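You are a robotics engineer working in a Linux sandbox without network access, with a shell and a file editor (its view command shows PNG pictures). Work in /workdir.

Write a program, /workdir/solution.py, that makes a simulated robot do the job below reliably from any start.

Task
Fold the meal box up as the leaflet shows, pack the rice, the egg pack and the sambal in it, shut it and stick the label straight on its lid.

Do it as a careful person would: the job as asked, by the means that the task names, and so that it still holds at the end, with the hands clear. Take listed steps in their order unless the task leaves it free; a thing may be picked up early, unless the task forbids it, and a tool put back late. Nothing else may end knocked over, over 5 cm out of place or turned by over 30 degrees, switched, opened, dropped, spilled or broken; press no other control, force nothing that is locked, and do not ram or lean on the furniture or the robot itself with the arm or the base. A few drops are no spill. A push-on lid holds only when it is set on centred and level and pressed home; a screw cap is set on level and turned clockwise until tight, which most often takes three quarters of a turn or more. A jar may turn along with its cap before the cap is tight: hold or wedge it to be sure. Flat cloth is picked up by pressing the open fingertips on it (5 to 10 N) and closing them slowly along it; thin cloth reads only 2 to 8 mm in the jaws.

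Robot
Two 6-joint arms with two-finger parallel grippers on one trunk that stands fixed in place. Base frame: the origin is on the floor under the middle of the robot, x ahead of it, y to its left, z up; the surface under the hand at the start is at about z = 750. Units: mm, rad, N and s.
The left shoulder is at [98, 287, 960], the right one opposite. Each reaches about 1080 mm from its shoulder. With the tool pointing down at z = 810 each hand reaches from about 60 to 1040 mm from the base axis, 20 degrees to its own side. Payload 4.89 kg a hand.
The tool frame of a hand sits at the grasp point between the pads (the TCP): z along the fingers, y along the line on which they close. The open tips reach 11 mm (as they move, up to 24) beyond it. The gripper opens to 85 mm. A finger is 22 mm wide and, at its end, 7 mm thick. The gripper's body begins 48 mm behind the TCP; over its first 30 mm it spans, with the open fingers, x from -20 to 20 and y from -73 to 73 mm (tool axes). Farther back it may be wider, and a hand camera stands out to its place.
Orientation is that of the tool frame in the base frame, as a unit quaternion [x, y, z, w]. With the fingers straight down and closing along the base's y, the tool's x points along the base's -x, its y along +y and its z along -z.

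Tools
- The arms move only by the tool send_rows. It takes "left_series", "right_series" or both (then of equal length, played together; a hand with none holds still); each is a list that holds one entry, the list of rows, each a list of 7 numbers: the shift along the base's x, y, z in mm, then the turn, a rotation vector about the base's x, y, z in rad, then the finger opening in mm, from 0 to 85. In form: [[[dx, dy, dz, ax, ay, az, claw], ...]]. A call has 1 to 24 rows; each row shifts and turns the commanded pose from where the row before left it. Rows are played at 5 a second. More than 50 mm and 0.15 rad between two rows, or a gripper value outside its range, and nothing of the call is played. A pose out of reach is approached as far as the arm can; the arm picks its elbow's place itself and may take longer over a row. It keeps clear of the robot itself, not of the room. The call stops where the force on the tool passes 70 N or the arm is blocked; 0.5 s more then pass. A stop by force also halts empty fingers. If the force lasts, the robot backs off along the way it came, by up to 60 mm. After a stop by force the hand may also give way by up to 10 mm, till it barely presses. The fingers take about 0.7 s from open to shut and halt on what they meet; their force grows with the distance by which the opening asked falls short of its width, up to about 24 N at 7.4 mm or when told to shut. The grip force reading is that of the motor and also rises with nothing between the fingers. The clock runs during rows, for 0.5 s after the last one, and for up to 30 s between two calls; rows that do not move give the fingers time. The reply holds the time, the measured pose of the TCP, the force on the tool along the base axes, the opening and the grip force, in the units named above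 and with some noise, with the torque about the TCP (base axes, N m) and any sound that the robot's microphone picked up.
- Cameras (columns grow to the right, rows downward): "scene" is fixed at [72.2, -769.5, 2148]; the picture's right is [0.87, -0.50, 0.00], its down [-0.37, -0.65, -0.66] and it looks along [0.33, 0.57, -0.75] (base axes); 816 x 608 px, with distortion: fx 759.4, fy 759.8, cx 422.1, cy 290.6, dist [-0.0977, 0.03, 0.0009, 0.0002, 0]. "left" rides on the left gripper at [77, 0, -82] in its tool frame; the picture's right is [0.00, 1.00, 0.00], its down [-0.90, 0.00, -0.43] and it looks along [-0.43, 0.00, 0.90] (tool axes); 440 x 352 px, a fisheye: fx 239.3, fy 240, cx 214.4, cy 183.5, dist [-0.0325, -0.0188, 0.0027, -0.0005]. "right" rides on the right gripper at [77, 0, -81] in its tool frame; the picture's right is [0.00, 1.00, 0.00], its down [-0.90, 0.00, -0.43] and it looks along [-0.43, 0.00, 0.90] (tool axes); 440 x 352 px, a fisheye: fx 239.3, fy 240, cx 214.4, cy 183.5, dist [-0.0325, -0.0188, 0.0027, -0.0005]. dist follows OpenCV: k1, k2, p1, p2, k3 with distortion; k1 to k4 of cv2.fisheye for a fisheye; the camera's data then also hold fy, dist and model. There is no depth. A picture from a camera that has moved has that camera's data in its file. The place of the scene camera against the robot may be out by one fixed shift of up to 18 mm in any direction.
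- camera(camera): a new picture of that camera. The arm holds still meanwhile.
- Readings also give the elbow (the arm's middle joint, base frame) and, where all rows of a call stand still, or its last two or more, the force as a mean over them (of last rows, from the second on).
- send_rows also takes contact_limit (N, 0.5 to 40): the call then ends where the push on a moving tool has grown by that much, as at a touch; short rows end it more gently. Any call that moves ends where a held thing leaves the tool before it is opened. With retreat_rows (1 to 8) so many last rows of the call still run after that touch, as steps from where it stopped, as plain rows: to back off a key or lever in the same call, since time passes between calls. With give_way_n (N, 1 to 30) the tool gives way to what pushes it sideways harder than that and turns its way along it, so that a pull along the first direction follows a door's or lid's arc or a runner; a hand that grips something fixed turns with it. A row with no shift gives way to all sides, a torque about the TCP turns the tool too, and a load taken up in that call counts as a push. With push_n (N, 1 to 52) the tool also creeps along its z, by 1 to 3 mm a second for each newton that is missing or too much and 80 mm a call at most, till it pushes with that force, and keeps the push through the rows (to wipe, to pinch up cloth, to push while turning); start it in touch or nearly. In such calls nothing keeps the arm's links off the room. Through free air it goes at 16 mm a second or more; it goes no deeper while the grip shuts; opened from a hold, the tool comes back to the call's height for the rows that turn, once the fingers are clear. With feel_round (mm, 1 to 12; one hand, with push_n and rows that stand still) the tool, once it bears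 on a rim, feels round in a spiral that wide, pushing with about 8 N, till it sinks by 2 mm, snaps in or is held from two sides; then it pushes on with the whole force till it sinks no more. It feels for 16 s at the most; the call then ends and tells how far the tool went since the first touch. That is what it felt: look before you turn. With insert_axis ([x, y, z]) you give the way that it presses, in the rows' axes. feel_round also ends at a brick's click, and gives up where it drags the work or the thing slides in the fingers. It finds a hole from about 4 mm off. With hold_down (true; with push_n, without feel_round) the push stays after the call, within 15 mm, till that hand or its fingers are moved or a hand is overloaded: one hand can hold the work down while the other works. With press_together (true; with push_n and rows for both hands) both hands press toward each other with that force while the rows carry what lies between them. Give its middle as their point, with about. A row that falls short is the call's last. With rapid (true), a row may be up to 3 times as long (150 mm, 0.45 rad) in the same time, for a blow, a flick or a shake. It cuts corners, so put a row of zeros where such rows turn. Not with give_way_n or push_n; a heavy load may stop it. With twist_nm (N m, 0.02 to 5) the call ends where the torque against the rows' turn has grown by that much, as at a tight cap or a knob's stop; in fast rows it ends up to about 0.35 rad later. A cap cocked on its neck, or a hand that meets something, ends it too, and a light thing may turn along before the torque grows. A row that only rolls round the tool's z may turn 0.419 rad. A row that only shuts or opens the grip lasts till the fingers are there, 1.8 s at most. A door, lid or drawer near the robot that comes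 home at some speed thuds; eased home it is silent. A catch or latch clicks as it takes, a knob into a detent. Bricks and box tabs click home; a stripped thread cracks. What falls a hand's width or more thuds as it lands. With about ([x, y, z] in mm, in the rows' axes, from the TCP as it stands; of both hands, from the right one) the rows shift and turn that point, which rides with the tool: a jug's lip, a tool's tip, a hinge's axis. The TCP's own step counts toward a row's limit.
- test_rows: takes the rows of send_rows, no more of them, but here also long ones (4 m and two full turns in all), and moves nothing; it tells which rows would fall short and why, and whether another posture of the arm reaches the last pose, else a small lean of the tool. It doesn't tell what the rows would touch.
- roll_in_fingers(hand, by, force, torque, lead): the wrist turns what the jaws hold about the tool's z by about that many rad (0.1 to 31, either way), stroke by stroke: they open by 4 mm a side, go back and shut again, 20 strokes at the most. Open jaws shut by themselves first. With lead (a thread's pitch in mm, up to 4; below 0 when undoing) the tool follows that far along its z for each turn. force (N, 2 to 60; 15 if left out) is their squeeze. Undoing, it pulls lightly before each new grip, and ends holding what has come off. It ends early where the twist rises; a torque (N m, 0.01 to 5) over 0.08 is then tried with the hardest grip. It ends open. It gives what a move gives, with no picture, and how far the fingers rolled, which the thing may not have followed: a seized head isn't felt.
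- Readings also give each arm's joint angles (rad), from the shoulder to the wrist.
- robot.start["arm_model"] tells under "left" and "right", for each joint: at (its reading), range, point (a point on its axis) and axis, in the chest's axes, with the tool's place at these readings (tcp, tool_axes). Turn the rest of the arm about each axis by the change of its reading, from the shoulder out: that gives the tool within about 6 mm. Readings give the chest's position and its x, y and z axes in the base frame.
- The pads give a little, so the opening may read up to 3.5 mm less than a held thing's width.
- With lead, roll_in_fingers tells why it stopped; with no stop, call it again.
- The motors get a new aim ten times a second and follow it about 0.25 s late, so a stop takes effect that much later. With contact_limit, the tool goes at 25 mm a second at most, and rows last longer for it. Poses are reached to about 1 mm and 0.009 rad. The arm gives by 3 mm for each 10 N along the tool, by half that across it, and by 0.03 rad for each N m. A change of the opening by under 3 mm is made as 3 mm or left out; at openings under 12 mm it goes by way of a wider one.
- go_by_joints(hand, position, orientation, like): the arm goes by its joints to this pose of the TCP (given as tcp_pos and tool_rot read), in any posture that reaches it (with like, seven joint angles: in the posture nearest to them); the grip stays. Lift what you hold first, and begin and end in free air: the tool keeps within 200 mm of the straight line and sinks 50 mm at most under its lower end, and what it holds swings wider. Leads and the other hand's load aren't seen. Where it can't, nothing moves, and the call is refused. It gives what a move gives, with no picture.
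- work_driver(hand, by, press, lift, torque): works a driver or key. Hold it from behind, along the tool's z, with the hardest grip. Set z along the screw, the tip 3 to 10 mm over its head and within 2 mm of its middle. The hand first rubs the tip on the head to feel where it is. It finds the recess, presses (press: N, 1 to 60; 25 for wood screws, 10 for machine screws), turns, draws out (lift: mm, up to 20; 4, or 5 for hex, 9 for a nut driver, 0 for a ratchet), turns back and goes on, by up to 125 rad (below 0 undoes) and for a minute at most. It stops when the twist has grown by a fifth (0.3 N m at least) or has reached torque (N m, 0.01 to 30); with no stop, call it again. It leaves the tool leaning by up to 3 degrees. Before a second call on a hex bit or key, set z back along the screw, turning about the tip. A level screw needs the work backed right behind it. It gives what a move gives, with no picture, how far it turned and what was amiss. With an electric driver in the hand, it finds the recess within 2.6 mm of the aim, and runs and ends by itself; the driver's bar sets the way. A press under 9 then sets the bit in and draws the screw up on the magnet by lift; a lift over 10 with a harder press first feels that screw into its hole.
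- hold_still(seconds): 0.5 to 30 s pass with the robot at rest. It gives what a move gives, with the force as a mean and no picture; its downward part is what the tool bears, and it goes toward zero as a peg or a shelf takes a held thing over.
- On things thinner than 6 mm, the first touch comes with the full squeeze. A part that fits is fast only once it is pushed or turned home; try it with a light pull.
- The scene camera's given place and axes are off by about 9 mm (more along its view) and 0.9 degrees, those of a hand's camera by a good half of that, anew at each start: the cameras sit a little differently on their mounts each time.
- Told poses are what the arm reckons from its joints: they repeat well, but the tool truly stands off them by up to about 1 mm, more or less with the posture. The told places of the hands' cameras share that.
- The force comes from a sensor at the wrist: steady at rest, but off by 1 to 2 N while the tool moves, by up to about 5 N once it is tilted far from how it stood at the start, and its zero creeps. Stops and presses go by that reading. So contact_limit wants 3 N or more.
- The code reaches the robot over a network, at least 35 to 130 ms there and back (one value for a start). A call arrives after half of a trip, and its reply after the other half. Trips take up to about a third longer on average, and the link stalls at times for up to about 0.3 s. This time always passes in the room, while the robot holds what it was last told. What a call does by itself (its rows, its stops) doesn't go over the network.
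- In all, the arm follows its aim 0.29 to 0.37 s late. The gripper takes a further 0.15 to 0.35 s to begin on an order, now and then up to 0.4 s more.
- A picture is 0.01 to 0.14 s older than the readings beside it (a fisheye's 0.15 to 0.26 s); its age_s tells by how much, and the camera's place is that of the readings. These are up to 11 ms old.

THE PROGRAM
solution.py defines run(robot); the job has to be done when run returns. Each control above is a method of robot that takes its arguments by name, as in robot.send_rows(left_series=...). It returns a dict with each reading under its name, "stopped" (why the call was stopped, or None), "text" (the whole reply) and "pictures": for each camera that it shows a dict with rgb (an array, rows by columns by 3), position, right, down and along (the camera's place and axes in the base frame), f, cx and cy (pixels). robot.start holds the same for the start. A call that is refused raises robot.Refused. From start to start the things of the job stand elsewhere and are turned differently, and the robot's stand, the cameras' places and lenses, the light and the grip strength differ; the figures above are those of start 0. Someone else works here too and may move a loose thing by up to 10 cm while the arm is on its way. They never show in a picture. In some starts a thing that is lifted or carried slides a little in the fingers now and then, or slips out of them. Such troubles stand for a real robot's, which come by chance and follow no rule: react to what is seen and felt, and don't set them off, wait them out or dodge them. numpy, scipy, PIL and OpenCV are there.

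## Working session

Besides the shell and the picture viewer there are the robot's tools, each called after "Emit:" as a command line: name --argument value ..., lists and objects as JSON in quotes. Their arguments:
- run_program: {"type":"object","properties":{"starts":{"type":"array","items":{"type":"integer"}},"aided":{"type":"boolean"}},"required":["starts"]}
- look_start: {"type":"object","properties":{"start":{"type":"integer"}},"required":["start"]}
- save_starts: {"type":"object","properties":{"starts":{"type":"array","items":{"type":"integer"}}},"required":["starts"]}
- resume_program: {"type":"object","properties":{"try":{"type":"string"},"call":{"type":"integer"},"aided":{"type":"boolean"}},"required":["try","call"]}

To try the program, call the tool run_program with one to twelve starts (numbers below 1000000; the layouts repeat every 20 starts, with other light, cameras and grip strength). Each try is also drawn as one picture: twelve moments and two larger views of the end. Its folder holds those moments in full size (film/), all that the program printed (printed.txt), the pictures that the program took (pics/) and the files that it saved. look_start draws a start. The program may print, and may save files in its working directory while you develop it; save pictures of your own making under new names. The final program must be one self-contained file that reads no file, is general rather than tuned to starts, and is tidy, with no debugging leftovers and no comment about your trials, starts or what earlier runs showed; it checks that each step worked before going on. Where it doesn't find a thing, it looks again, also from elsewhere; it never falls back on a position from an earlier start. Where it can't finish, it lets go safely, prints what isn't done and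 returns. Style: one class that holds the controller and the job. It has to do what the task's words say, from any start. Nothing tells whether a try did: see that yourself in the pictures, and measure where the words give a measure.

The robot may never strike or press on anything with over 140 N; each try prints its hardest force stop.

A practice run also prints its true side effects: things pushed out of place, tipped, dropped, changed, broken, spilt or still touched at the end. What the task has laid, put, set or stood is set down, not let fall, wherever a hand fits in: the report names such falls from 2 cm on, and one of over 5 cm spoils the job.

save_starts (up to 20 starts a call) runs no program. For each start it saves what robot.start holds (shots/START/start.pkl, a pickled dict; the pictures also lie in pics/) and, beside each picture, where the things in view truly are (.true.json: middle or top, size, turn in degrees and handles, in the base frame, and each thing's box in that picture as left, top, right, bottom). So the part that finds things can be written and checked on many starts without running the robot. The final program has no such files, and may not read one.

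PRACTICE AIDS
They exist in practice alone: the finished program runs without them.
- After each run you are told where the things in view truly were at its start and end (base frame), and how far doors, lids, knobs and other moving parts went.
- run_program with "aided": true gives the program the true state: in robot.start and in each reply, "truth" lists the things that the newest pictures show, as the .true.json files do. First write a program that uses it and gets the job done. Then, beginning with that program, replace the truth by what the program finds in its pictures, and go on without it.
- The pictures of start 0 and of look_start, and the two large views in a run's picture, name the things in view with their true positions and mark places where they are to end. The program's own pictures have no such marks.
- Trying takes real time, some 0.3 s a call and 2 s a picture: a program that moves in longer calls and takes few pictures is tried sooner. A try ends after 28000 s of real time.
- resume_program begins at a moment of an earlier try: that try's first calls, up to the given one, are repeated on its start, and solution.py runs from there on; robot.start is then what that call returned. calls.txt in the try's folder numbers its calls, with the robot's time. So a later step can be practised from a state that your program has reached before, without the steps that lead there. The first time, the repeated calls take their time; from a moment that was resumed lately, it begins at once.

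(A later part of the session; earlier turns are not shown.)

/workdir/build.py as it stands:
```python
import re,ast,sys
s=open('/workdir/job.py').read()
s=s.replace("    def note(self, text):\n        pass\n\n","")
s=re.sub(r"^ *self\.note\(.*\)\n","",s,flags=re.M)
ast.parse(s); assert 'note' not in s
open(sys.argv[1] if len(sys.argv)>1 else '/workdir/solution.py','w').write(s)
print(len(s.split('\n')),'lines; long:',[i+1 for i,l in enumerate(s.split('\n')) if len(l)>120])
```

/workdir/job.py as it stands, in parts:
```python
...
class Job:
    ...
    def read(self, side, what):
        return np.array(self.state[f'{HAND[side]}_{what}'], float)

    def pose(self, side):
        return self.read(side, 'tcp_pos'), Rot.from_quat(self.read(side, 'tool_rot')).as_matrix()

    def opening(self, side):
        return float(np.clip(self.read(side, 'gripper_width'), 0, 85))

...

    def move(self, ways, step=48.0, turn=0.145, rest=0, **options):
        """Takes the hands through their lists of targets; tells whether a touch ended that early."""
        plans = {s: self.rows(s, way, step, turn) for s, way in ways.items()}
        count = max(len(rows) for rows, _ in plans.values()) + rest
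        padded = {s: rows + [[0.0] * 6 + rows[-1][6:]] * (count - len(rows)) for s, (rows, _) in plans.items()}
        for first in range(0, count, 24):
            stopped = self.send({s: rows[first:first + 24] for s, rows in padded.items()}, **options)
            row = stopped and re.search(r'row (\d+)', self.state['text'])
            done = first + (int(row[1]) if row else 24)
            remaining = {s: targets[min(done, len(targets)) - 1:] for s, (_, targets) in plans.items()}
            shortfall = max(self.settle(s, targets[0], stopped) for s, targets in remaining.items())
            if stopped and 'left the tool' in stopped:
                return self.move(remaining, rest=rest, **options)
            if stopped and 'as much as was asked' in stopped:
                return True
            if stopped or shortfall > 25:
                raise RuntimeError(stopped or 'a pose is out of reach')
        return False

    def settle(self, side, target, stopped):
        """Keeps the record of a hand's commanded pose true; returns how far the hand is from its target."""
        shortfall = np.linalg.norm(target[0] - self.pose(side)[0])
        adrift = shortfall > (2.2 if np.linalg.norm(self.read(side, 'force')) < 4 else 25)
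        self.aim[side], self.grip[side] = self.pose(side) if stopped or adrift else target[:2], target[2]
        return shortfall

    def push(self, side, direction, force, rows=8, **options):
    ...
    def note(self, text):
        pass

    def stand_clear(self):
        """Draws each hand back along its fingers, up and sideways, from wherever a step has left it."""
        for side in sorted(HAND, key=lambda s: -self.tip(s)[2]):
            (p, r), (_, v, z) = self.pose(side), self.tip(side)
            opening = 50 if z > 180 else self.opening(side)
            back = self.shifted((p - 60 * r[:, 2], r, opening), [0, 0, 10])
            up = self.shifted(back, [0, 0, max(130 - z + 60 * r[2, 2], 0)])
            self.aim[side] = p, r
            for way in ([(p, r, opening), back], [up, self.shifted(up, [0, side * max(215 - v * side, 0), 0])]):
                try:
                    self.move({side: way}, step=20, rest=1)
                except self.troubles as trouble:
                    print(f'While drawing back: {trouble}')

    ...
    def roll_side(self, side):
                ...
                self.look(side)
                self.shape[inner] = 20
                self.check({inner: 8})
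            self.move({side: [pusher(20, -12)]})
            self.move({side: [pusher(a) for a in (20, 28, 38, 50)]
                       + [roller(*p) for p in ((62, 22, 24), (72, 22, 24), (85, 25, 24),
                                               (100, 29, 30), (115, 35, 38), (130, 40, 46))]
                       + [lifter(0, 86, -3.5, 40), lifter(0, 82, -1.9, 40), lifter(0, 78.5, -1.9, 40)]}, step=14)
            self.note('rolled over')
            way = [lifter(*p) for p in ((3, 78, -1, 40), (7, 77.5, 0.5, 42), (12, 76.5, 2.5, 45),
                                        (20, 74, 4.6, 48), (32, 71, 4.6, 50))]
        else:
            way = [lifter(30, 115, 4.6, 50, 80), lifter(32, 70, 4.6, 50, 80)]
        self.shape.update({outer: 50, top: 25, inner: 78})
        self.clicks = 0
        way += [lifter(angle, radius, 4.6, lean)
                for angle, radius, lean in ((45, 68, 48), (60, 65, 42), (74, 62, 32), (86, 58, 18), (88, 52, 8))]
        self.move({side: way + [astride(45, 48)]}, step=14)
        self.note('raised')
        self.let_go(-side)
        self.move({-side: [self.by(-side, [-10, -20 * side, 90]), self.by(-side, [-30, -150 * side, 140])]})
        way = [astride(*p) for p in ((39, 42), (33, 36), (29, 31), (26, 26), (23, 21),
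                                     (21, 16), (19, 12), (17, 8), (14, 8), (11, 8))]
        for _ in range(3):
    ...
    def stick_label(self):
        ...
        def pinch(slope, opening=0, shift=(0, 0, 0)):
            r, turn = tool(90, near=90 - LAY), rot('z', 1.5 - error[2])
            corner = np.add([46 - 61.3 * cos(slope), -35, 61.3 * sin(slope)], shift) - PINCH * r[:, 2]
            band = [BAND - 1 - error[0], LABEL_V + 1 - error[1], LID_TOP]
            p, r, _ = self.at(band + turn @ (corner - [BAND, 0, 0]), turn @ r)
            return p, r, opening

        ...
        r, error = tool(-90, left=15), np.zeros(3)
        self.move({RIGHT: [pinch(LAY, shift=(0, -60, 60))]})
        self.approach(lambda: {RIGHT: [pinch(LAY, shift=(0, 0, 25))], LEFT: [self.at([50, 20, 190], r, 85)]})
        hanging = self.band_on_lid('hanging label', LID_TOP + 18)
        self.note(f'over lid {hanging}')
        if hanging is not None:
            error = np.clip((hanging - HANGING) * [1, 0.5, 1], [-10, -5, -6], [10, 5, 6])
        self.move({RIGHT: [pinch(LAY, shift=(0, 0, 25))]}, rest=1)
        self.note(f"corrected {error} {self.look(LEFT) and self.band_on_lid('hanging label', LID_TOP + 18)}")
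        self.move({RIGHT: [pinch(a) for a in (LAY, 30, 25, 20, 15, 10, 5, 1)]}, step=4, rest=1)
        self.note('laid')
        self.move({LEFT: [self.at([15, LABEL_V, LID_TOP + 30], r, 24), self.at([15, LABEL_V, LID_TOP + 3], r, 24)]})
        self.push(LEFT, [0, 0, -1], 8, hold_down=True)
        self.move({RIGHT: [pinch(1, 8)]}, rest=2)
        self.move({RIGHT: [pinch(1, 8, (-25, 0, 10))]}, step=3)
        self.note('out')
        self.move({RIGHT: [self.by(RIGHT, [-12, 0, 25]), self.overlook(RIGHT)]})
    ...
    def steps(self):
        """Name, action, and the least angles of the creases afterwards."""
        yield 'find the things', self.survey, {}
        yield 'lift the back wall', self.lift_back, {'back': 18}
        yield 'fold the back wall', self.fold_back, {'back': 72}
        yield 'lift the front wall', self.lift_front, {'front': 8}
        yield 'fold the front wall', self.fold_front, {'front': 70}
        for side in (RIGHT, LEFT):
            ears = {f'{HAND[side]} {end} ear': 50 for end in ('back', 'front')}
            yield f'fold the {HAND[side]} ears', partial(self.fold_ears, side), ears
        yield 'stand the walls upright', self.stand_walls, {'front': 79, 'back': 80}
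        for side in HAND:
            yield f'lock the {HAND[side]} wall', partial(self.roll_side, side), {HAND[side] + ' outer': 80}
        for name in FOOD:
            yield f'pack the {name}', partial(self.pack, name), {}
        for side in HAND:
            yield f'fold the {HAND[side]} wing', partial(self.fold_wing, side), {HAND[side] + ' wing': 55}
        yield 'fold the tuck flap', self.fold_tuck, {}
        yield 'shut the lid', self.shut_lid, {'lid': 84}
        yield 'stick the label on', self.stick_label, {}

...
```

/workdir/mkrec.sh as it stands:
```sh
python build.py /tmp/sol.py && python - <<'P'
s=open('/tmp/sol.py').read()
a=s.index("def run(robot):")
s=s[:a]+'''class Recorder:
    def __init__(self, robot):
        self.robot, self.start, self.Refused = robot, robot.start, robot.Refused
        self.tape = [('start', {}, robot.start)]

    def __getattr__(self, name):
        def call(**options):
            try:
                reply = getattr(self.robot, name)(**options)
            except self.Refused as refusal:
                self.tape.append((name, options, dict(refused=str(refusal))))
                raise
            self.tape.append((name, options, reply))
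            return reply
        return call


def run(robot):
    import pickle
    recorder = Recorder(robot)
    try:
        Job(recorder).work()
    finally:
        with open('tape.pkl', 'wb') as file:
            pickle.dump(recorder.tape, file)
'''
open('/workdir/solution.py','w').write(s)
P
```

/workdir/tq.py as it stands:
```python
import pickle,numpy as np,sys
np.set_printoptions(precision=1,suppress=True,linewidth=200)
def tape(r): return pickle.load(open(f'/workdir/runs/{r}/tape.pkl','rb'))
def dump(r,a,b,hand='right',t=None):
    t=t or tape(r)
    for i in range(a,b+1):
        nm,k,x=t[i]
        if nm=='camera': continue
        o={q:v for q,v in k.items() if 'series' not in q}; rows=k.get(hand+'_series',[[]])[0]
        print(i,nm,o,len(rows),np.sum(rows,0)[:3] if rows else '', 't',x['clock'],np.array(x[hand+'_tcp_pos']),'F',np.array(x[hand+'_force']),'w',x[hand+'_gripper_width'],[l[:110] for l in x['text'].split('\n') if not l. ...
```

```bash
cd /workdir; python - <<'E'
from tq import *
for r,a,b in (('071_start209',250,263),('071_start216',251,258),('071_start206',240,262)):
    print(r); dump(r,a,b,'left')
E
grep -h "^pressed\|^down\|click" runs/071_*/log.txt | cut -c1-90 | awk '{printf "%s   ",$0} /^pressed/{print ""}' | sed 's/|r \[[^]]*\] F\[[^]]*\] w[0-9]*//' | cut -c1-220; tail -5 runs/071_start200/log.txt | cut -c1-200
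```

```text
071_start209
250 send_rows {} 0  t 390.7 [611.3  46.9 816. ] F [ 0.9 -0.1  1. ] w 47.6 []
251 send_rows {} 12 [  0.4  19.3 -31.2] t 394.4 [611.8  64.4 797.1] F [-4.  -3.6 27.6] w 9.2 []
252 send_rows {} 7 [ 0.   0.  -7.3] t 396.4 [612.4  64.4 793.2] F [-3.  -3.6 33.5] w 9.2 []
253 send_rows {} 6 [ 0.   0.  -5.8] t 398.3 [613.1  64.2 787.9] F [-2.8 -3.1 33.6] w 9.2 []
254 send_rows {} 6 [ 0.   0.  -5.7] t 400.2 [613.7  64.3 784.6] F [-1.3 -1.9 39.6] w 9.2 []
255 send_rows {} 5 [ 0.   0.  -4.2] t 401.9 [613.3  64.2 782.6] F [-1.9 -1.2 44.5] w 9.2 ['heard: click, click']
256 send_rows {} 4 [ 0.   0.  -2.9] t 403.4 [613.5  64.3 782.3] F [-2.9 -0.4 49.7] w 9.2 []
257 send_rows {} 4 [ 0.   0.  -1.6] t 404.8 [613.6  64.3 782.1] F [-2.6  0.  52.9] w 9.2 []
258 send_rows {} 0  t 407.6 [613.6  64.3 781.5] F [-3.  -0.3 51.9] w 9.2 []
259 send_rows {} 0  t 409.1 [613.7  64.3 781.5] F [-2.8  0.1 51.5] w 9.2 []
260 send_rows {} 6 [-16.5   1.3  67.7] t 410.9 [594.7  67.5 824.6] F [ 0.7 -0.5 -0.5] w 9.7 []
261 send_rows {} 13 [  9.7 119.3  88.7] t 414.2 [604.6 186.4 912.7] F [ 0.9 -0.5  0.1] w 9.7 []
262 send_rows {} 11 [11.5 26.8 77.3] t 418.0 [615.4 213.1 990.6] F [ 1.5 -0.4  0.4] w 85.1 ['heard: thud']
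071_start216
251 send_rows {} 0  t 395.4 [652.6  17.1 815.3] F [ 0.  -0.3 -0.2] w 48.0 []
252 send_rows {} 12 [  3.6  18.9 -31.2] t 398.5 [656.4  36.3 787.6] F [-2.3 -1.1  8.8] w 9.2 []
253 send_rows {} 11 [  0.    0.  -12.1] t 401.4 [656.6  36.2 782.6] F [-1.6 -1.  21.6] w 9.2 ['heard: click, click']
254 send_rows {} 8 [ 0.   0.  -8.8] t 403.8 [656.7  36.2 781.8] F [-5.9  1.4 36.7] w 9.2 []
255 send_rows {} 6 [ 0.  0. -5.] t 405.7 [656.6  36.  780.9] F [-7.4  2.6 47.3] w 9.2 []
256 send_rows {} 4 [ 0.   0.  -2.2] t 407.2 [656.7  36.  780.7] F [-8.1  3.2 52.1] w 9.2 []
257 send_rows {} 3 [ 0.  0. -1.] t 408.5 [656.8  35.9 780.7] F [-9.7  3.8 54.2] w 9.2 []
258 send_rows {} 0  t 411.4 [657.   35.9 780.6] F [-6.5  2.7 53.6] w 9.7 []
071_start206
242 send_rows {} 0  t 370.2 [606.5 197.5 990.8] F [ 0.  -0.8  0.3] w 85.2 []
243 send_rows {} 0  t 371.9 [606.6 197.5 990.7] F [ 0.2 -1.   0.1] w 85.2 []
244 send_rows {} 19 [-203.3   28.7    0. ] t 376.4 [402.6 226.5 990.8] F [ 0.8 -0.1  0. ] w 85.2 []
245 send_rows {} 0  t 377.5 [402.7 226.4 990.7] F [ 0.8 -0.3  0. ] w 85.2 []
246 send_rows {} 0  t 380.5 [402.7 226.6 990.7] F [ 1.3 -0.3 -0.4] w 85.2 []
247 send_rows {} 3 [0. 0. 0.] t 381.8 [402.7 226.4 990.7] F [ 1.  -0.8 -0.4] w 85.2 []
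250 send_rows {} 11 [ -4.9  16.9 -86.7] t 385.0 [398.4 242.8 903.5] F [ 0.2 -0.8  0. ] w 0.0 []
253 send_rows {} 0  t 386.6 [398.4 243.  903.9] F [ 0.1 -0.3  0.1] w 0.0 []
254 send_rows {'push_n': 28, 'insert_axis': [0.0, 0.0, -1.0], 'hold_down': True} 0  t 388.9 [398.  243.1 904.3] F [ 0.2 -0.1  0. ] w 0.0 []
257 send_rows {} 4 [  -1.2    0.6 -127. ] t 390.7 [396.3 244.  777.2] F [ 0.4 -0.8  0.4] w 0.0 []
258 send_rows {'contact_limit': 3} 11 [ 0.   0.  -7.5] t 392.9 [395.9 243.5 774.1] F [ 0.5 -0.1  0.7] w 0.0 ['stopped in row 8 (left hand): the force on the tool changed by as much as was asked; the commanded pose now li']
259 send_rows {'push_n': 4, 'insert_axis': [0.0, 0.0, -1.0]} 5 [0. 0. 0.] t 394.6 [396.9 243.4 773.8] F [ 2.  -0.3  3. ] w 0.0 []
260 send_rows {} 4 [ 1.  -2.1  0. ] t 396.1 [397.  241.6 773.9] F [-0.1  1.2  3.5] w 0.0 []
261 send_rows {} 4 [ 0.8 -1.8  0. ] t 397.6 [397.7 240.  774. ] F [-0.6  0.8  3.5] w 0.0 []
262 send_rows {} 4 [ 0.8 -1.8  0. ] t 399.1 [398.4 238.9 773.9] F [-1.7  2.4  5.9] w 0.0 []
down #254 t=404 |l [0.9 95.6 12.8] F[1 0 4] w9  |     >> #255 ['heard: click, click']   pressed #259 t=414 |l [1.1 95.8 7.3] F[-7 1 53] w10 |    
down #292 t=469 |l [-32.5 178.7 154.4] F[0 1 -1] w0  |     >> #293 ['heard: click, click']   pressed #307 t=493 |r [3. -93.5 7.5] F[3 -5 53] w10 |    
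down #275 t=450 |l [1.6 95.9 13.9] F[-2 0 8] w9  |     >> #277 ['heard: click, click']   pressed #281 t=462 |l [1.6 95.9 7.4] F[-6 2 54] w10 |    
down #315 t=520 |l [-34.9 177.9 154.5] F[0 -1 0] w0  |     >> #316 ['heard: click, click']   pressed #321 t=532 |r [0.7 -95.2 7.4] F[-3 -4 52] w9 |    
down #258 t=388 |l [1.4 95.6 13.8] F[0 1 6] w9  |     >> #259 ['heard: click, click']   pressed #263 t=398 |l [1.3 95.9 7.1] F[-5 4 54] w10 |    
down #297 t=451 |l [-32. 177.5 153.7] F[1 -1 0] w0  |     >> #298 ['heard: click, click']   pressed #313 t=477 |r [4.1 -94.4 7.2] F[5 -4 54] w10 |    
down #319 t=512 |l [1.1 95.8 12.6] F[1 1 3] w9  |     >> #321 ['heard: click, click']   pressed #325 t=523 |l [2.1 95.9 7.6] F[-7 2 53] w9 |    
down #358 t=580 |l [-33.6 178.7 154.] F[0 0 0] w0  |     >> #359 ['heard: click, click']   pressed #364 t=591 |r [1.7 -94. 7.4] F[-4 -7 55] w10 |    
down #279 t=432 |l [0.8 92.8 15.8] F[1 -3 10] w10  |     >> #282 ['heard: click, click']   pressed #284 t=442 |l [-0.3 92.9 7.2] F[-1 6 51] w9 |    
down #330 t=511 |l [-34.2 177.5 154.2] F[0 -1 0] w0  |     >> #331 ['heard: click, click']   pressed #335 t=521 |r [0.6 -95.4 6.7] F[-9 -4 53] w9 |    
down #287 t=460 |l [0.9 94.9 13.1] F[-1 2 8] w10  |     >> #290 ['heard: click, click']   pressed #293 t=471 |l [1.8 93.1 7.4] F[1 7 53] w10 |    
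down #338 t=543 |l [-33.8 177.6 154.9] F[0 -1 0] w0  |     >> #339 ['heard: click, click']   pressed #348 t=560 |r [1.7 -94.4 6.8] F[0 -5 54] w9 |    
down #251 t=394 |l [1.4 93.5 23.7] F[-4 -4 28] w9  |     >> #255 ['heard: click, click']   down #289 t=455 |l [-0.2 92.9 19.9] F[-3 -1 22] w10 |r [-33.7 -178.7 154.] F[0 1 1] w0 |    down #327 t=516 |l [0.8 93.6 13.1] F[
down #316 t=474 |l [-34.8 176.7 153.1] F[1 0 -1] w0  |     >> #317 ['heard: click, click']   pressed #322 t=485 |r [1. -94.3 7.4] F[-9 -8 54] w10 |    
down #311 t=479 |l [1.6 94.4 16.1] F[-1 2 12] w10  |     >> #314 ['heard: click, click']   pressed #317 t=490 |l [1.6 94.2 7.5] F[-5 6 53] w9 |    
down #352 t=549 |l [-33.2 177.6 154.4] F[-1 0 1] w0  |     >> #353 ['heard: click, click']   pressed #357 t=559 |r [0.3 -95.9 7.4] F[-7 -5 54] w9 |    
down #273 t=410 |l [1.6 93.9 20.6] F[-1 -3 22] w10  |     >> #278 ['heard: click, click']   pressed #279 t=420 |l [1.3 94.6 7.9] F[-5 1 53] w10 |    
down #314 t=473 |l [-32.4 177.2 155.6] F[0 -1 1] w0  |     >> #316 ['heard: click, click']   pressed #319 t=482 |r [1.9 -92.6 7.9] F[-4 -1 53] w9 |    
down #252 t=398 |l [0.9 95.7 14.2] F[-2 -2 9] w9  |     >> #253 ['heard: click, click']   down #289 t=459 |l [-0.1 93.4 15.9] F[0 -4 9] w10 |r [-32.1 -178.9 153.6] F[0 0 0] w0 |    down #325 t=519 |l [0.8 94.7 18.9] F[-2
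down #327 t=521 |l [-32.7 178.7 154.1] F[0 0 0] w0  |     >> #328 ['heard: click, click']   pressed #332 t=531 |r [1.4 -94.9 7.3] F[-8 -6 53] w9 |    
 R.n+=1; a,b,c=ref[R.n]; assert a==nm,(R.n,a,nm)
 ^^^^^
AssertionError: (477, 'send_rows', 'camera')

end #477 t=751 | 
```

```bash
cd /workdir; python - <<'E'
from tq import *
for r,a,b,h in (('071_start200',291,308,'right'),('071_start202',296,314,'right'),('071_start207',337,349,'right')):
    print(r); dump(r,a,b,h)
E
grep -n "aborted\|>> " runs/071_*/log.txt | grep -v "click\|209\|216" | cut -c1-200; python - <<'E'
from tq import *
t=tape('071_start200'); print([(i,t[i][0]) for i in range(470,485)])
E
```

```text
071_start200
291 send_rows {} 0  t 465.5 [492.9 -51.6 816.6] F [-0.2 -0.8  0.8] w 48.4 []
292 send_rows {} 12 [ -5.7 -18.4 -31.2] t 468.7 [487.5 -70.9 787.3] F [-0.7 -2.2  6.1] w 10.8 []
293 send_rows {} 11 [  0.    0.  -12.8] t 471.7 [487.1 -70.8 782.9] F [-1.  -0.5  4.1] w 9.6 ['heard: click, click', 'stopped in row 11 (right hand): the held thing left the tool; the commanded pose is now the measured one']
294 send_rows {} 3 [ -1.3   1.2 -11.2] t 473.3 [487.  -70.3 782.4] F [-2.1 -0.4  4.5] w 9.6 ['stopped in row 3 (right hand): the held thing left the tool; the commanded pose is now the measured one']
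295 send_rows {} 3 [ -1.2   0.7 -10.7] t 474.8 [487.2 -70.2 782.5] F [-1.6  0.2  3. ] w 9.6 ['stopped in row 3 (right hand): the held thing left the tool; the commanded pose is now the measured one']
296 send_rows {} 3 [ -1.4   0.6 -10.8] t 476.4 [487.3 -70.  782.5] F [-0.8  0.3  3.4] w 9.6 ['stopped in row 3 (right hand): the held thing left the tool; the commanded pose is now the measured one']
297 send_rows {} 3 [ -1.5   0.4 -10.8] t 478.0 [487.8 -69.9 782.2] F [-0.6 -0.1  3.3] w 9.6 ['stopped in row 3 (right hand): the held thing left the tool; the commanded pose is now the measured one']
298 send_rows {} 3 [ -2.    0.3 -10.5] t 479.4 [488.  -69.9 781.8] F [ 2.5 -3.4 26.9] w 9.6 []
299 send_rows {} 7 [ 0.   0.  -7.5] t 480.9 [487.4 -69.6 781.5] F [-0.7  0.1  3.8] w 9.6 ['stopped in row 4 (right hand): the held thing left the tool; the commanded pose is now the measured one']
300 send_rows {} 4 [ -1.6  -0.  -17.3] t 482.4 [487.7 -69.5 781.4] F [-1.4  0.4  4.3] w 9.6 ['stopped in row 3 (right hand): the held thing left the tool; the commanded pose is now the measured one']
301 send_rows {} 3 [ -1.9  -0.1 -17.2] t 483.9 [487.9 -69.4 781.4] F [-1.6  0.3  4.1] w 9.6 ['stopped in row 3 (right hand): the held thing left the tool; the commanded pose is now the measured one']
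302 send_rows {} 3 [ -2.1  -0.2 -17.2] t 485.2 [488.3 -69.4 781.1] F [ 0.9 -5.2 43.1] w 9.6 []
303 send_rows {} 5 [ 0.   0.  -3.3] t 487.0 [488.4 -69.1 781.5] F [-2.7 -1.2  5.3] w 9.6 ['stopped in row 5 (right hand): the held thing left the tool; the commanded pose is now the measured one']
304 send_rows {} 3 [ -2.6  -0.5 -20.6] t 488.4 [488.7 -69.1 780.9] F [ 2.  -5.6 50.1] w 9.6 []
305 send_rows {} 4 [ 0.   0.  -1.5] t 490.1 [488.5 -68.9 781.3] F [-2.4 -0.1  4.5] w 9.6 ['stopped in row 4 (right hand): the held thing left the tool; the commanded pose is now the measured one']
306 send_rows {} 3 [ -2.7  -0.7 -21.9] t 491.5 [489.3 -69.2 781. ] F [ 1.8 -6.2 53.4] w 9.6 []
307 hold_still {'seconds': 1} 0  t 493.1 [489.2 -69.2 781. ] F [ 1.9 -6.2 53.3] w 9.6 []
308 send_rows {} 2 [ 0.  0. 22.] t 494.9 [487.5 -69.2 782.3] F [2.7 0.1 5.5] w 49.6 []
071_start202
296 send_rows {} 0  t 447.4 [503.5 -64.8 816.6] F [-0.6 -0.9  1.2] w 47.6 []
297 send_rows {} 12 [ -2.6 -19.1 -31.2] t 451.2 [501.6 -84.  786.6] F [-1.  -0.3  3.9] w 9.6 []
298 send_rows {} 11 [  0.    0.  -13.4] t 454.1 [501.  -84.2 782.4] F [-0.7 -0.1  4.5] w 9.6 ['heard: click, click', 'stopped in row 11 (right hand): the held thing left the tool; the commanded pose is now the measured one']
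299 send_rows {} 3 [ -0.8   0.  -11.3] t 455.5 [501.2 -84.2 782. ] F [-0.8  0.6  3.8] w 9.6 ['stopped in row 3 (right hand): the held thing left the tool; the commanded pose is now the measured one']
300 send_rows {} 3 [ -1.    0.  -10.9] t 456.7 [501.6 -84.4 781.6] F [-0.1 -2.6 28.1] w 9.2 []
301 send_rows {} 7 [ 0.   0.  -7.2] t 458.8 [501.3 -84.3 781.4] F [-0.5  0.2  4.7] w 9.6 ['stopped in row 6 (right hand): the held thing left the tool; the commanded pose is now the measured one']
302 send_rows {} 3 [ -1.1   0.1 -17.5] t 460.1 [502.6 -84.3 781.4] F [-0.4 -1.   6.1] w 9.6 ['stopped in row 3 (right hand): the held thing left the tool; the commanded pose is now the measured one']
303 send_rows {} 3 [ -2.4   0.1 -17.5] t 461.7 [502.7 -84.5 781.3] F [-2.8 -0.1  7. ] w 9.6 ['stopped in row 3 (right hand): the held thing left the tool; the commanded pose is now the measured one']
304 send_rows {} 3 [ -2.5   0.3 -17.4] t 463.2 [503.1 -84.5 781.3] F [-2.2 -0.5  6.3] w 9.6 ['stopped in row 3 (right hand): the held thing left the tool; the commanded pose is now the measured one']
305 send_rows {} 3 [ -2.9   0.3 -17.4] t 464.6 [503.2 -84.3 781.2] F [-1.9  0.1  5.7] w 9.6 ['stopped in row 3 (right hand): the held thing left the tool; the commanded pose is now the measured one']
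306 send_rows {} 3 [ -3.    0.1 -17.3] t 466.1 [503.5 -84.1 781.1] F [-1.4  0.2  5.7] w 9.6 ['stopped in row 3 (right hand): the held thing left the tool; the commanded pose is now the measured one']
307 send_rows {} 3 [ -3.3  -0.1 -17.2] t 467.8 [503.6 -84.2 781.2] F [-1.1 -0.2  5.8] w 9.6 ['stopped in row 3 (right hand): the held thing left the tool; the commanded pose is now the measured one']
308 send_rows {} 3 [ -3.4   0.  -17.3] t 469.5 [504.  -84.1 781.2] F [-1.6 -0.4  6.3] w 9.6 ['stopped in row 3 (right hand): the held thing left the tool; the commanded pose is now the measured one']
309 send_rows {} 3 [ -3.8  -0.1 -17.3] t 471.2 [504.1 -84.1 781.1] F [-1.1 -0.4  5.4] w 9.6 ['stopped in row 3 (right hand): the held thing left the tool; the commanded pose is now the measured one']
310 send_rows {} 3 [ -3.9  -0.1 -17.2] t 472.5 [504.8 -84.1 780.9] F [ 6.6 -5.1 44.9] w 9.2 []
311 send_rows {} 4 [ 0.   0.  -2.8] t 474.0 [504.6 -84.2 780.8] F [ 5.6 -3.8 49.8] w 9.6 []
312 send_rows {} 4 [ 0.   0.  -1.6] t 475.4 [504.5 -84.2 780.7] F [ 5.2 -4.1 54.7] w 9.6 []
313 hold_still {'seconds': 1} 0  t 477.0 [504.4 -84.1 780.7] F [ 4.8 -4.  54.3] w 9.6 []
314 send_rows {} 2 [ 0.  0. 22.] t 478.7 [501.6 -84.3 782. ] F [ 2.  -0.4  6.3] w 50.4 []
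071_start207
337 send_rows {} 0  t 539.2 [ 490.2 -127.9  816.8] F [ 1.3 -0.9  1.1] w 47.6 []
338 send_rows {} 12 [ -4.  -18.9 -31.2] t 543.1 [ 486.3 -146.7  786.2] F [-0.2 -1.4  3.1] w 9.6 []
339 send_rows {} 12 [  0.    0.  -13.6] t 546.4 [ 486.3 -146.7  782.1] F [1.  0.2 2.8] w 9.6 ['heard: click, click', 'stopped in row 12 (right hand): the held thing left the tool; the commanded pose is now the measured one']
340 send_rows {} 3 [ -0.5   0.4 -11.2] t 547.8 [ 486.6 -146.8  781.7] F [-2.5 -3.8 30.3] w 9.1 []
341 send_rows {} 7 [ 0.   0.  -6.6] t 549.4 [ 486.7 -146.7  781.7] F [ 0.8 -2.4  5.2] w 9.6 ['stopped in row 4 (right hand): the held thing left the tool; the commanded pose is now the measured one']
342 send_rows {} 4 [ -0.9   0.4 -17.4] t 551.0 [ 487.5 -146.4  781.3] F [ 0.7 -1.7  4.9] w 9.6 ['stopped in row 4 (right hand): the held thing left the tool; the commanded pose is now the measured one']
343 send_rows {} 3 [ -1.7   0.1 -17. ] t 552.7 [ 487.4 -146.2  781.1] F [ 0.7 -0.7  4. ] w 9.6 ['stopped in row 3 (right hand): the held thing left the tool; the commanded pose is now the measured one']
344 send_rows {} 3 [ -1.6  -0.1 -16.8] t 554.3 [ 487.7 -146.4  781.2] F [-0.1  0.   5. ] w 9.6 ['stopped in row 3 (right hand): the held thing left the tool; the commanded pose is now the measured one']
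345 send_rows {} 3 [ -1.9   0.1 -16.9] t 555.7 [ 488.1 -146.2  780.6] F [-0.2 -2.7 43.8] w 9.6 []
346 send_rows {} 5 [ 0.   0.  -3.1] t 557.5 [ 487.9 -146.1  780.4] F [-0.8 -3.7 51. ] w 9.1 []
347 send_rows {} 3 [ 0.   0.  -1.3] t 558.8 [ 487.9 -146.1  780.3] F [-1.  -4.2 53.7] w 9.1 []
348 hold_still {'seconds': 1} 0  t 560.5 [ 487.9 -146.1  780.3] F [-1.2 -4.5 54.1] w 9.1 []
349 send_rows {} 2 [ 0.  0. 22.] t 562.3 [ 486.9 -146.7  781.8] F [ 3.  -1.2  4.2] w 49.9 []
runs/071_start202/log.txt:81:aborted the sambal is not held well #373 t=570 |l [-25.9 229.6 108.] F[0 0 0] w0 | 
[(470, 'send_rows'), (471, 'send_rows'), (472, 'send_rows'), (473, 'send_rows'), (474, 'camera'), (475, 'camera'), (476, 'send_rows'), (477, 'send_rows'), (478, 'send_rows'), (479, 'send_rows'), (480, 'send_rows'), (481, 'send_rows'), (482, 'send_rows'), (483, 'send_rows'), (484, 'send_rows')]
```

```bash
cd /workdir; python - <<'E'
s=open('job.py').read()
def rep(a,b,n=1):
    global s
    assert s.count(a)==n,(a,s.count(a)); s=s.replace(a,b)
def between(a,b,new):
    global s
    assert s.count(a)==1,(a,s.count(a))
    i=s.index(a); j=s.index(b,i)+len(b); s=s[:i]+new+s[j:]
rep("def move(self, ways, step=48.0, turn=0.145, rest=0, **options):","def move(self, ways, step=48.0, turn=0.145, rest=0, patience=20, **options):")
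between("            shortfall = max(self.settle(","        return shortfall\n",'''            arrived = all([self.settle(s, targets[0], stopped) for s, targets in remaining.items()])
            if stopped and 'left the tool' in stopped and patience:
                return self.move(remaining, rest=rest, patience=patience - 1, **options)
            if stopped and 'as much as was asked' in stopped:
                return True
            if stopped or not arrived:
                raise RuntimeError(stopped or 'a pose is out of reach')
        return False

    def settle(self, side, target, stopped):
        """Keeps the record of a hand's commanded pose true; tells whether the hand is as near as its load allows."""
        shortfall, load = np.linalg.norm(target[0] - self.pose(side)[0]), np.linalg.norm(self.read(side, 'force'))
        arrived = shortfall < 25 + load / 3
        adrift = not arrived or (shortfall > 2.2 and load < 4)
        self.aim[side], self.grip[side] = self.pose(side) if stopped or adrift else target[:2], target[2]
        return arrived
''')
rep('''            opening = 50 if z > 180 else self.opening(side)
''','''            opening = 50 if z > 180 else self.opening(side) + 14 * (1 < self.opening(side) < 20)
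''')
rep('''        self.shape.update({outer: 50, top: 25, inner: 78})
        self.clicks = 0
''','''        self.shape.update({outer: 50, top: 25, inner: 78})
''')
rep('''            self.note('rolled over')
''','''            self.note('rolled over')
            self.clicks = 0
''')
between('''        self.note(f"corrected {error}''','''LID_TOP + 18)}")''','''        self.note(f"corrected {error}")''')
open('job.py','w').write(s)
E
python - <<'E'
import re,glob,collections,numpy as np
G=collections.defaultdict(list); L=collections.defaultdict(list)
for f in sorted(glob.glob('/workdir/runs/071_*/log.txt')+glob.glob('/workdir/runs/063_*/log.txt')):
    for l in open(f):
        tag=re.split(r' #',l)[0]
        if tag.startswith('done'):
            for m in re.finditer(r' G(\w+)=(-?\d+)/',l): G[tag+' '+m[1]].append(int(m[2]))
        for m in re.finditer(r' L([\d.]+)/(\d+)',l): L[re.sub(r'\[.*','',tag)].append((float(m[1]),int(m[2])))
for k,v in G.items(): print(k,sorted(v))
for k,v in L.items(): v=np.array(v); print(k,len(v),np.sort(v[:,0])[:4],np.sort(v[:,1])[-4:])
E
```

```text
done lift the back wall B [25, 30, 30, 30, 30, 32, 32, 32, 32, 32, 32, 32, 32, 32, 32, 32, 32, 32, 32, 32, 32, 32, 32, 35]
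done fold the back wall B [85, 85, 88, 88, 88, 88, 88, 88, 88, 90, 90, 90, 90, 90, 90, 90, 90, 90, 90, 90, 90, 90, 95, 100]
done lift the front wall F [12, 15, 15, 18, 18, 18, 18, 18, 18, 18, 20, 20, 20, 20, 20, 20, 22, 22, 22, 22, 22, 22, 22, 25]
done fold the front wall F [82, 82, 85, 85, 85, 85, 85, 85, 85, 85, 85, 85, 85, 85, 85, 85, 85, 85, 85, 85, 85, 85, 85]
done fold the right ears Rbe [85, 85, 85, 85, 85, 85, 85, 85, 85, 85, 85, 85, 85, 85, 85, 88, 88, 88, 90, 90, 90, 90]
done fold the right ears Rfe [82, 85, 85, 85, 85, 85, 85, 85, 85, 85, 85, 85, 85, 85, 85, 85, 85, 85, 88, 90, 90, 90]
done fold the left ears Lbe [80, 85, 85, 85, 85, 85, 85, 85, 85, 85, 85, 85, 85, 85, 85, 85, 85, 85, 88, 88, 88, 88]
done fold the left ears Lfe [82, 85, 85, 85, 85, 85, 85, 85, 85, 85, 85, 85, 85, 85, 85, 85, 88, 88, 88, 90, 90, 90]
done stand the walls upright F [85, 85, 85, 85, 85, 85, 85, 85, 85, 85, 85, 85, 85, 85, 85, 85, 85, 85, 85, 85, 85, 85]
done stand the walls upright B [88, 88, 88, 88, 88, 88, 88, 90, 90, 90, 90, 90, 90, 90, 90, 90, 90, 90, 90, 90, 90, 92]
done lock the left wall Lout [90, 90, 90, 90, 92, 92, 92, 92, 92, 92, 92, 92, 92, 92, 92, 95, 95, 95, 95, 95]
done lock the right wall Rout [90, 90, 90, 90, 90, 90, 90, 92, 92, 92, 92, 92, 92, 92, 92, 92, 92, 92, 95, 95]
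done fold the left wing Lwing [82, 85, 85, 85, 85, 85, 85, 85, 85, 88, 88, 88, 88, 88, 90, 90, 90, 90, 95]
done fold the right wing Rwing [82, 82, 85, 85, 85, 85, 85, 85, 85, 85, 88, 88, 88, 90, 92, 92, 92, 95, 95]
done shut the lid lid [85, 90, 90, 90, 90, 90, 90, 90, 90, 90, 90, 90, 90, 90, 90, 90, 90, 90, 90]
done find the things 24 [0.75 0.75 0.76 0.77] [1. 1. 1. 2.]
held 331 [0.51 0.54 0.58 0.59] [3. 3. 3. 4.]
landed 89 [0.38 0.39 0.44 0.5 ] [3. 3. 4. 9.]
done lift the back wall 24 [0.55 0.6  0.6  0.6 ] [3. 4. 5. 8.]
back held 24 [0.35 0.49 0.5  0.51] [1. 2. 2. 4.]
done fold the back wall 24 [0.67 0.67 0.69 0.7 ] [2. 3. 3. 4.]
tuck held 75 [0.57 0.58 0.58 0.59] [3. 4. 5. 6.]
slid 87 [0.57 0.62 0.64 0.65] [46. 46. 79. 81.]
done lift the front wall 24 [0.51 0.52 0.54 0.6 ] [5. 6. 7. 8.]
front held 27 [0.55 0.71 0.75 0.78] [1. 2. 2. 2.]
done fold the front wall 23 [0.81 0.82 0.94 0.96] [6. 6. 8. 8.]
at ear 132 [0.46 0.47 0.47 0.48] [3. 3. 3. 3.]
done fold the right ears 22 [0.74 0.92 0.96 0.97] [3. 3. 4. 4.]
done fold the left ears 22 [0.53 0.73 0.95 0.98] [4. 4. 5. 5.]
front stood 22 [0.52 0.55 0.58 0.61] [1. 1. 2. 2.]
done stand the walls upright 22 [0.78 0.9  0.96 0.96] [1. 1. 2. 2.]
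done lock the left wall 20 [0.74 0.88 0.91 0.92] [3. 3. 4. 4.]
done lock the right wall 20 [0.71 0.88 0.89 0.92] [ 2.  2.  3. 11.]
placed 57 [0.37 0.41 0.41 0.47] [2. 3. 3. 3.]
done pack the rice 40 [0.62 0.84 0.85 0.9 ] [2. 2. 2. 2.]
done pack the egg pack 40 [0.9  0.92 0.92 0.92] [2. 2. 2. 3.]
done pack the sambal 38 [0.88 0.89 0.9  0.92] [2. 3. 3. 4.]
wing 38 [0.55 0.56 0.73 0.77] [2. 3. 4. 5.]
done fold the left wing 19 [0.84 0.87 0.95 0.95] [2. 2. 2. 2.]
done fold the right wing 19 [0.93 0.95 0.96 0.96] [2. 2. 2. 3.]
tuck 19 [0.61 0.7  0.73 0.74] [1. 1. 1. 1.]
done fold the tuck flap 19 [0.77 0.88 0.95 0.95] [1. 2. 2. 2.]
lid 38 [0.49 0.64 0.65 0.67] [3. 3. 3. 3.]
done shut the lid 19 [0.65 0.66 0.82 0.87] [3. 4. 4. 6.]
over lid  19 [0.66 0.68 0.69 0.71] [2. 2. 2. 3.]
labelled  9 [0.69 0.7  0.7  0.79] [1. 1. 1. 2.]
done stick the label on 9 [0.9  0.91 0.91 0.91] [1. 1. 2. 2.]
aborted the sambal is not held well 1 [0.39] [1.]
aborted the sambal is not to be seen 6 [0.56 0.56 0.57 0.88] [1. 1. 1. 1.]
end 1 [0.88] [1.]
aborted the front stands at 30 degrees 3 [1. 1. 1.] [11. 11. 12.]
aborted the front stands at 28 degrees 1 [1.] [12.]
blank turned 18 [0.8  0.83 0.86 0.87] [35. 35. 36. 36.]
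aborted the back stands at 2 degrees 1 [0.77] [3.]
aborted stopped in row 4 (right hand): the force on the tool passed its limit at 70 N (the readings are from after the stop); the commanded pose is now the measured one 6 [0.88 0.91 0.93 0.96] [1. 2. 3. 3.]
aborted the right back ear stands at -25 degrees, the right front ear stands at -12 degrees 4 [0.64 0.81 0.93 0.97] [1. 1. 1. 1.]
aborted stopped in row 4 (right hand): the force on the tool passed its limit at 82 N (the readings are from after the stop); the commanded pose is now the measured one 2 [0.84 0.87] [1. 3.]
Fsambal 2 [0.93 0.98] [1. 2.]
aborted the left outer stands at 50 degrees 12 [0.95 1.   1.   1.  ] [142. 152. 160. 161.]
raised 6 [1. 1. 1. 1.] [2. 2. 3. 3.]
aborted the left outer stands at 48 degrees 4 [1. 1. 1. 1.] [  1.   1. 141. 145.]
```

```bash
cd /workdir; sed -i "s/self.shut_lid, {'lid': 84}/self.shut_lid, {'lid': 80}/" job.py; grep -n -B2 -A3 "^landed.*/9\|^done lock the right.*/11" runs/071_*/log.txt runs/063_*/log.txt | cut -c1-230; grep -n "^done shut.*Glid=85" runs/071_*/log.txt runs/063_*/log.txt | cut -c1-200; grep -h "^over lid" runs/071_*/log.txt | cut -c1-60; sed -n 1,40p runs/071_start203/log.txt | cut -c1-200
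```

```text
runs/063_start43/log.txt-12-aborted the back stands at 2 degrees #95 t=129 L0.77/3 GB=2/0 |l [-12.9 237.1 230.4] F[-1 0 0] w85 |r [-8.5 -242.3 228.4] F[0 0 -1] w85 | box[0. 0.9 -0.5 0.]
runs/063_start43/log.txt-13-held #100 t=135 L0.68/2 |l [-21.6 -0.6 7.3] F[-6 1 31] w32 |r [241. -127.8 108.9] F[0 0 0] w0 | box[-0.4 -1. -0.9 0.]
runs/063_start43/log.txt:14:landed #105 t=141 L0.51/9e[-0. 7.5 -0.6] |l [-21.2 7.9 7.3] F[-6 1 31] w32 |r [242.4 -123.6 -0.6] F[0 2 4] w0 | box[-0. 7.5 -0.6 0.]
runs/063_start43/log.txt-15-edge #110 t=148 |r [241.4 -123.6 -0.5] F[10 -2 3] w0 | 
runs/063_start43/log.txt-16-back lift #111 t=152 |r [173.2 -121.6 130.8] F[0 0 0] w0 | 
runs/063_start43/log.txt-17-edge again #113 t=157 |r [235.3 -121.3 2.] F[4 0 1] w0 | 
--
runs/063_start58/log.txt-65- >> #331 ['heard: click, click']
runs/063_start58/log.txt-66-pressed #335 t=509 |r [2.2 -94.7 7.7] F[-5 -6 54] w9 | Rin=88 Rtop=92 B=89
runs/063_start58/log.txt:67:done lock the right wall #340 t=516 L0.96/11 GRout=95/90 | box[-1. 0.9 0.1 0.]
runs/063_start58/log.txt-68-Frice #345 t=524 <rice err[-1.1 -4.1] -2.4> <rice err[0.9 -0.1] 0.1> |l [76.9 443.7 88.9] F[0 0 0] w68 |r [-22.1 -238.3 229.2] F[0 0 1] w85 | lid=11
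runs/063_start58/log.txt-69-Frice #347 t=526 <rice err[0.2 0.3] 0.2> |l [78. 448.7 49.] F[-1 0 0] w68 | 
runs/063_start58/log.txt-70-at rice #348 t=528 |l [77.6 448.7 18.7] F[0 0 0] w68 | 
runs/071_start210/log.txt:100:done shut the lid #474 t=723 L0.92/1 Glid=85/nan | 
over lid [-10.7 2.8 4.5] #475 t=749 L0.86/2 |l [49.7 22.6 18
over lid [-11.3 2.1 5.4] #489 t=802 L0.71/1 |l [49.6 21. 189
over lid [-9.7 2. 4.8] #502 t=756 L0.90/1 |l [50.7 21.7 189.
over lid [-10.4 2. 4.4] #540 t=866 L0.83/1 |l [50.8 20.2 188
over lid [-9.1 2.7 6.] #503 t=770 L0.86/1 |l [50.4 20.7 190.
over lid [-9.8 2.5 5.4] #516 t=826 L0.83/1 |l [51. 20.1 189.
over lid [-10. -1.3 5.5] #492 t=750 L0.66/2 |l [50.5 19.2 19
over lid [-10.1 2. 5.4] #525 t=813 L0.86/1 |l [50.7 20.7 191
over lid [-10.6 4.1 5.6] #491 t=740 L0.89/1 |l [49.1 22.8 18
over lid [-10.5 -0. 5.4] #500 t=781 L0.68/0 |l [50.7 20.6 18
calibrated [1.0, 0.99, 1.0, 1.0, 1.0, 0.98, 1.0, 1.0] #24 t=35 |l [-16.9 248. 230.5] F[-1 1 0] w85 |r [-2.3 -230.7 231.1] F[0 0 -1] w85 | 
surveyed #34 t=51 <labe None> <labe None> |l [-236.2 135.2 319.4] F[0 0 0] w85 |r [222.8 -455.6 290.1] F[-1 -1 0] w85 | 
done find the things #37 t=55 L0.99/1 | at[642.4 77.9 751. -28.8]
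blank turned #50 t=69 L0.95/1 L0.91/35 L0.98/0 |l [-10.1 239.6 228.6] F[0 0 0] w85 |r [-10.8 -240.3 231.3] F[0 0 0] w85 | 
blank turned #63 t=85 L0.90/1 L0.86/35 L0.87/1 | 
held #68 t=91 L0.76/1 |l [-21.8 -1.1 7.4] F[-7 1 32] w32 |r [242.6 -123.6 111.7] F[0 -1 0] w0 | 
landed #73 t=98 L0.84/1 |r [215.7 -114.6 5.3] F[1 -1 3] w44 | 
edge #82 t=112 |r [210. -113.2 5.] F[9 -4 1] w46 | 
lifted #83 t=116 |r [176.2 -113. 103.5] F[5 -2 1] w45 | 
landed #86 t=121 |r [215.1 -114.5 5.2] F[0 0 3] w44 | 
edge #98 t=138 |r [209.8 -112.8 5.1] F[4 -1 3] w45 | 
lifted #100 t=145 |r [52.8 -112.6 158.2] F[2 0 0] w44 | 
done lift the back wall #106 t=152 L0.55/5 GB=32/nan | 
held #111 t=159 L0.80/2 |l [-0.1 228.7 0.6] F[-4 1 28] w84 |r [-9.7 -243. 229.7] F[1 0 0] w85 | 
back held #117 t=175 L0.80/1 |r [-2.6 14. 36.6] F[1 -6 13] w0 | 
done fold the back wall #124 t=186 L0.83/1 GB=90/nan | 
tuck held #129 t=192 GB=90/nan L0.91/1 |l [-9.8 239.6 230.1] F[0 0 0] w85 |r [78.5 0.1 215.2] F[0 0 0] w3 | 
slid #135 t=199 L0.89/8 |l [-1.9 240.6 229.8] F[0 0 0] w85 |r [-3.8 -239.3 230.1] F[0 0 0] w85 | at[610.4 82.5 751. -24.8]
held #140 t=206 L0.81/1 |l [-21.5 0.1 7.6] F[-5 -2 33] w32 |r [-147.7 -120.1 110.3] F[1 -1 0] w0 | 
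landed #145 t=213 L0.60/3 |l [-18.9 -0.2 7.6] F[-5 -2 33] w31 |r [-124.3 -29.5 4.7] F[1 0 3] w30 | 
edge #157 t=231 |r [-112.9 -30.2 4.5] F[-12 0 6] w32 | 
lifted #158 t=236 |l [-17.1 0.9 7.3] F[-2 -1 32] w32 |r [-79.6 -30.3 59.2] F[0 0 1] w30 | 
landed #161 t=242 |r [-124.1 -29.5 4.7] F[0 0 4] w30 | 
edge #173 t=261 |r [-109.4 -29.5 4.4] F[-13 0 5] w32 | 
lifted #174 t=266 |r [-79.7 -29.7 61.3] F[-8 -2 6] w32 | 
done lift the front wall #181 t=274 L0.95/8 GF=22/nan | 
held #186 t=281 L1.00/0 |l [1.7 227.9 0.3] F[-3 -3 27] w85 |r [-19.4 -242.5 230.] F[1 0 0] w85 | 
front held #191 t=293 L1.00/1 |r [-17.1 50.5 29.1] F[-2 -1 14] w0 | 
done fold the front wall #198 t=302 L0.82/3 GF=85/nan | 
tuck held #203 t=309 GB=82/nan L0.97/2 |l [-10.6 239. 230.4] F[0 0 0] w84 |r [79. -0.2 214.7] F[1 0 0] w3 | 
slid #209 t=317 L0.67/3 |l [-6.3 241.6 230.5] F[0 0 0] w84 |r [-9.2 -238.3 229.9] F[0 0 0] w85 | at[614.5 79.5 751. -24.7]
held #214 t=323 L1.00/1 |l [0.6 228.2 0.5] F[-3 -4 28] w85 | 
at ear #220 t=333 L0.89/1 L0.89/0 |r [105.4 -139.3 11.3] F[0 1 0] w0 | 
ear held #222 t=341 |r [34.9 -66.5 20.9] F[0 0 0] w0 | 
at ear #227 t=349 L1.00/0 |r [-96.1 -139. 11.4] F[0 0 0] w0 | 
ear held #229 t=356 |r [-34.5 -67. 20.4] F[2 -1 0] w0 | 
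done fold the right ears #235 t=366 L1.00/2 GRbe=88/nan GRfe=85/nan | 
tuck held #240 t=376 GB=78/nan L1.00/1 |l [-9.9 239.4 230.3] F[0 0 1] w84 |r [77.8 -0.2 215.1] F[0 -1 -1] w3 | 
slid #246 t=383 L1.00/6 |l [-4.9 240. 230.1] F[0 0 0] w84 |r [-3.6 -239.7 229.9] F[0 0 0] w85 | at[611.4 51. 751. -10.2]
held #251 t=389 L0.98/1 |r [-0.8 -228. 0.3] F[-4 -2 27] w85 | 
```

```bash
cd /workdir; sed -i "s/rot('z', 1.5 - error\[2\])/rot('z', 2 - error[2])/" job.py; grep -n "2 - error\[2\]" job.py; OMP_NUM_THREADS=1 python t2.py 4 9 16 | grep -v "^The"; sh mkrec.sh; cp job.py job_072.py
```

```text
1318:            r, turn = tool(90, near=90 - LAY), rot('z', 2 - error[2])
4 t=574 calls=286 turns=0 [[544, 60, 0]]
    ear held>l:elbow -2.67; side lift>l:board 8
9 t=574 calls=288 turns=0 [[616, -20, -5], [546, -20, 0]]
    
16 t=584 calls=293 turns=0 [[627, -60, -20], [617, -20, 0]]
    side lift>r:feeder 4
1371 lines; long: []
```

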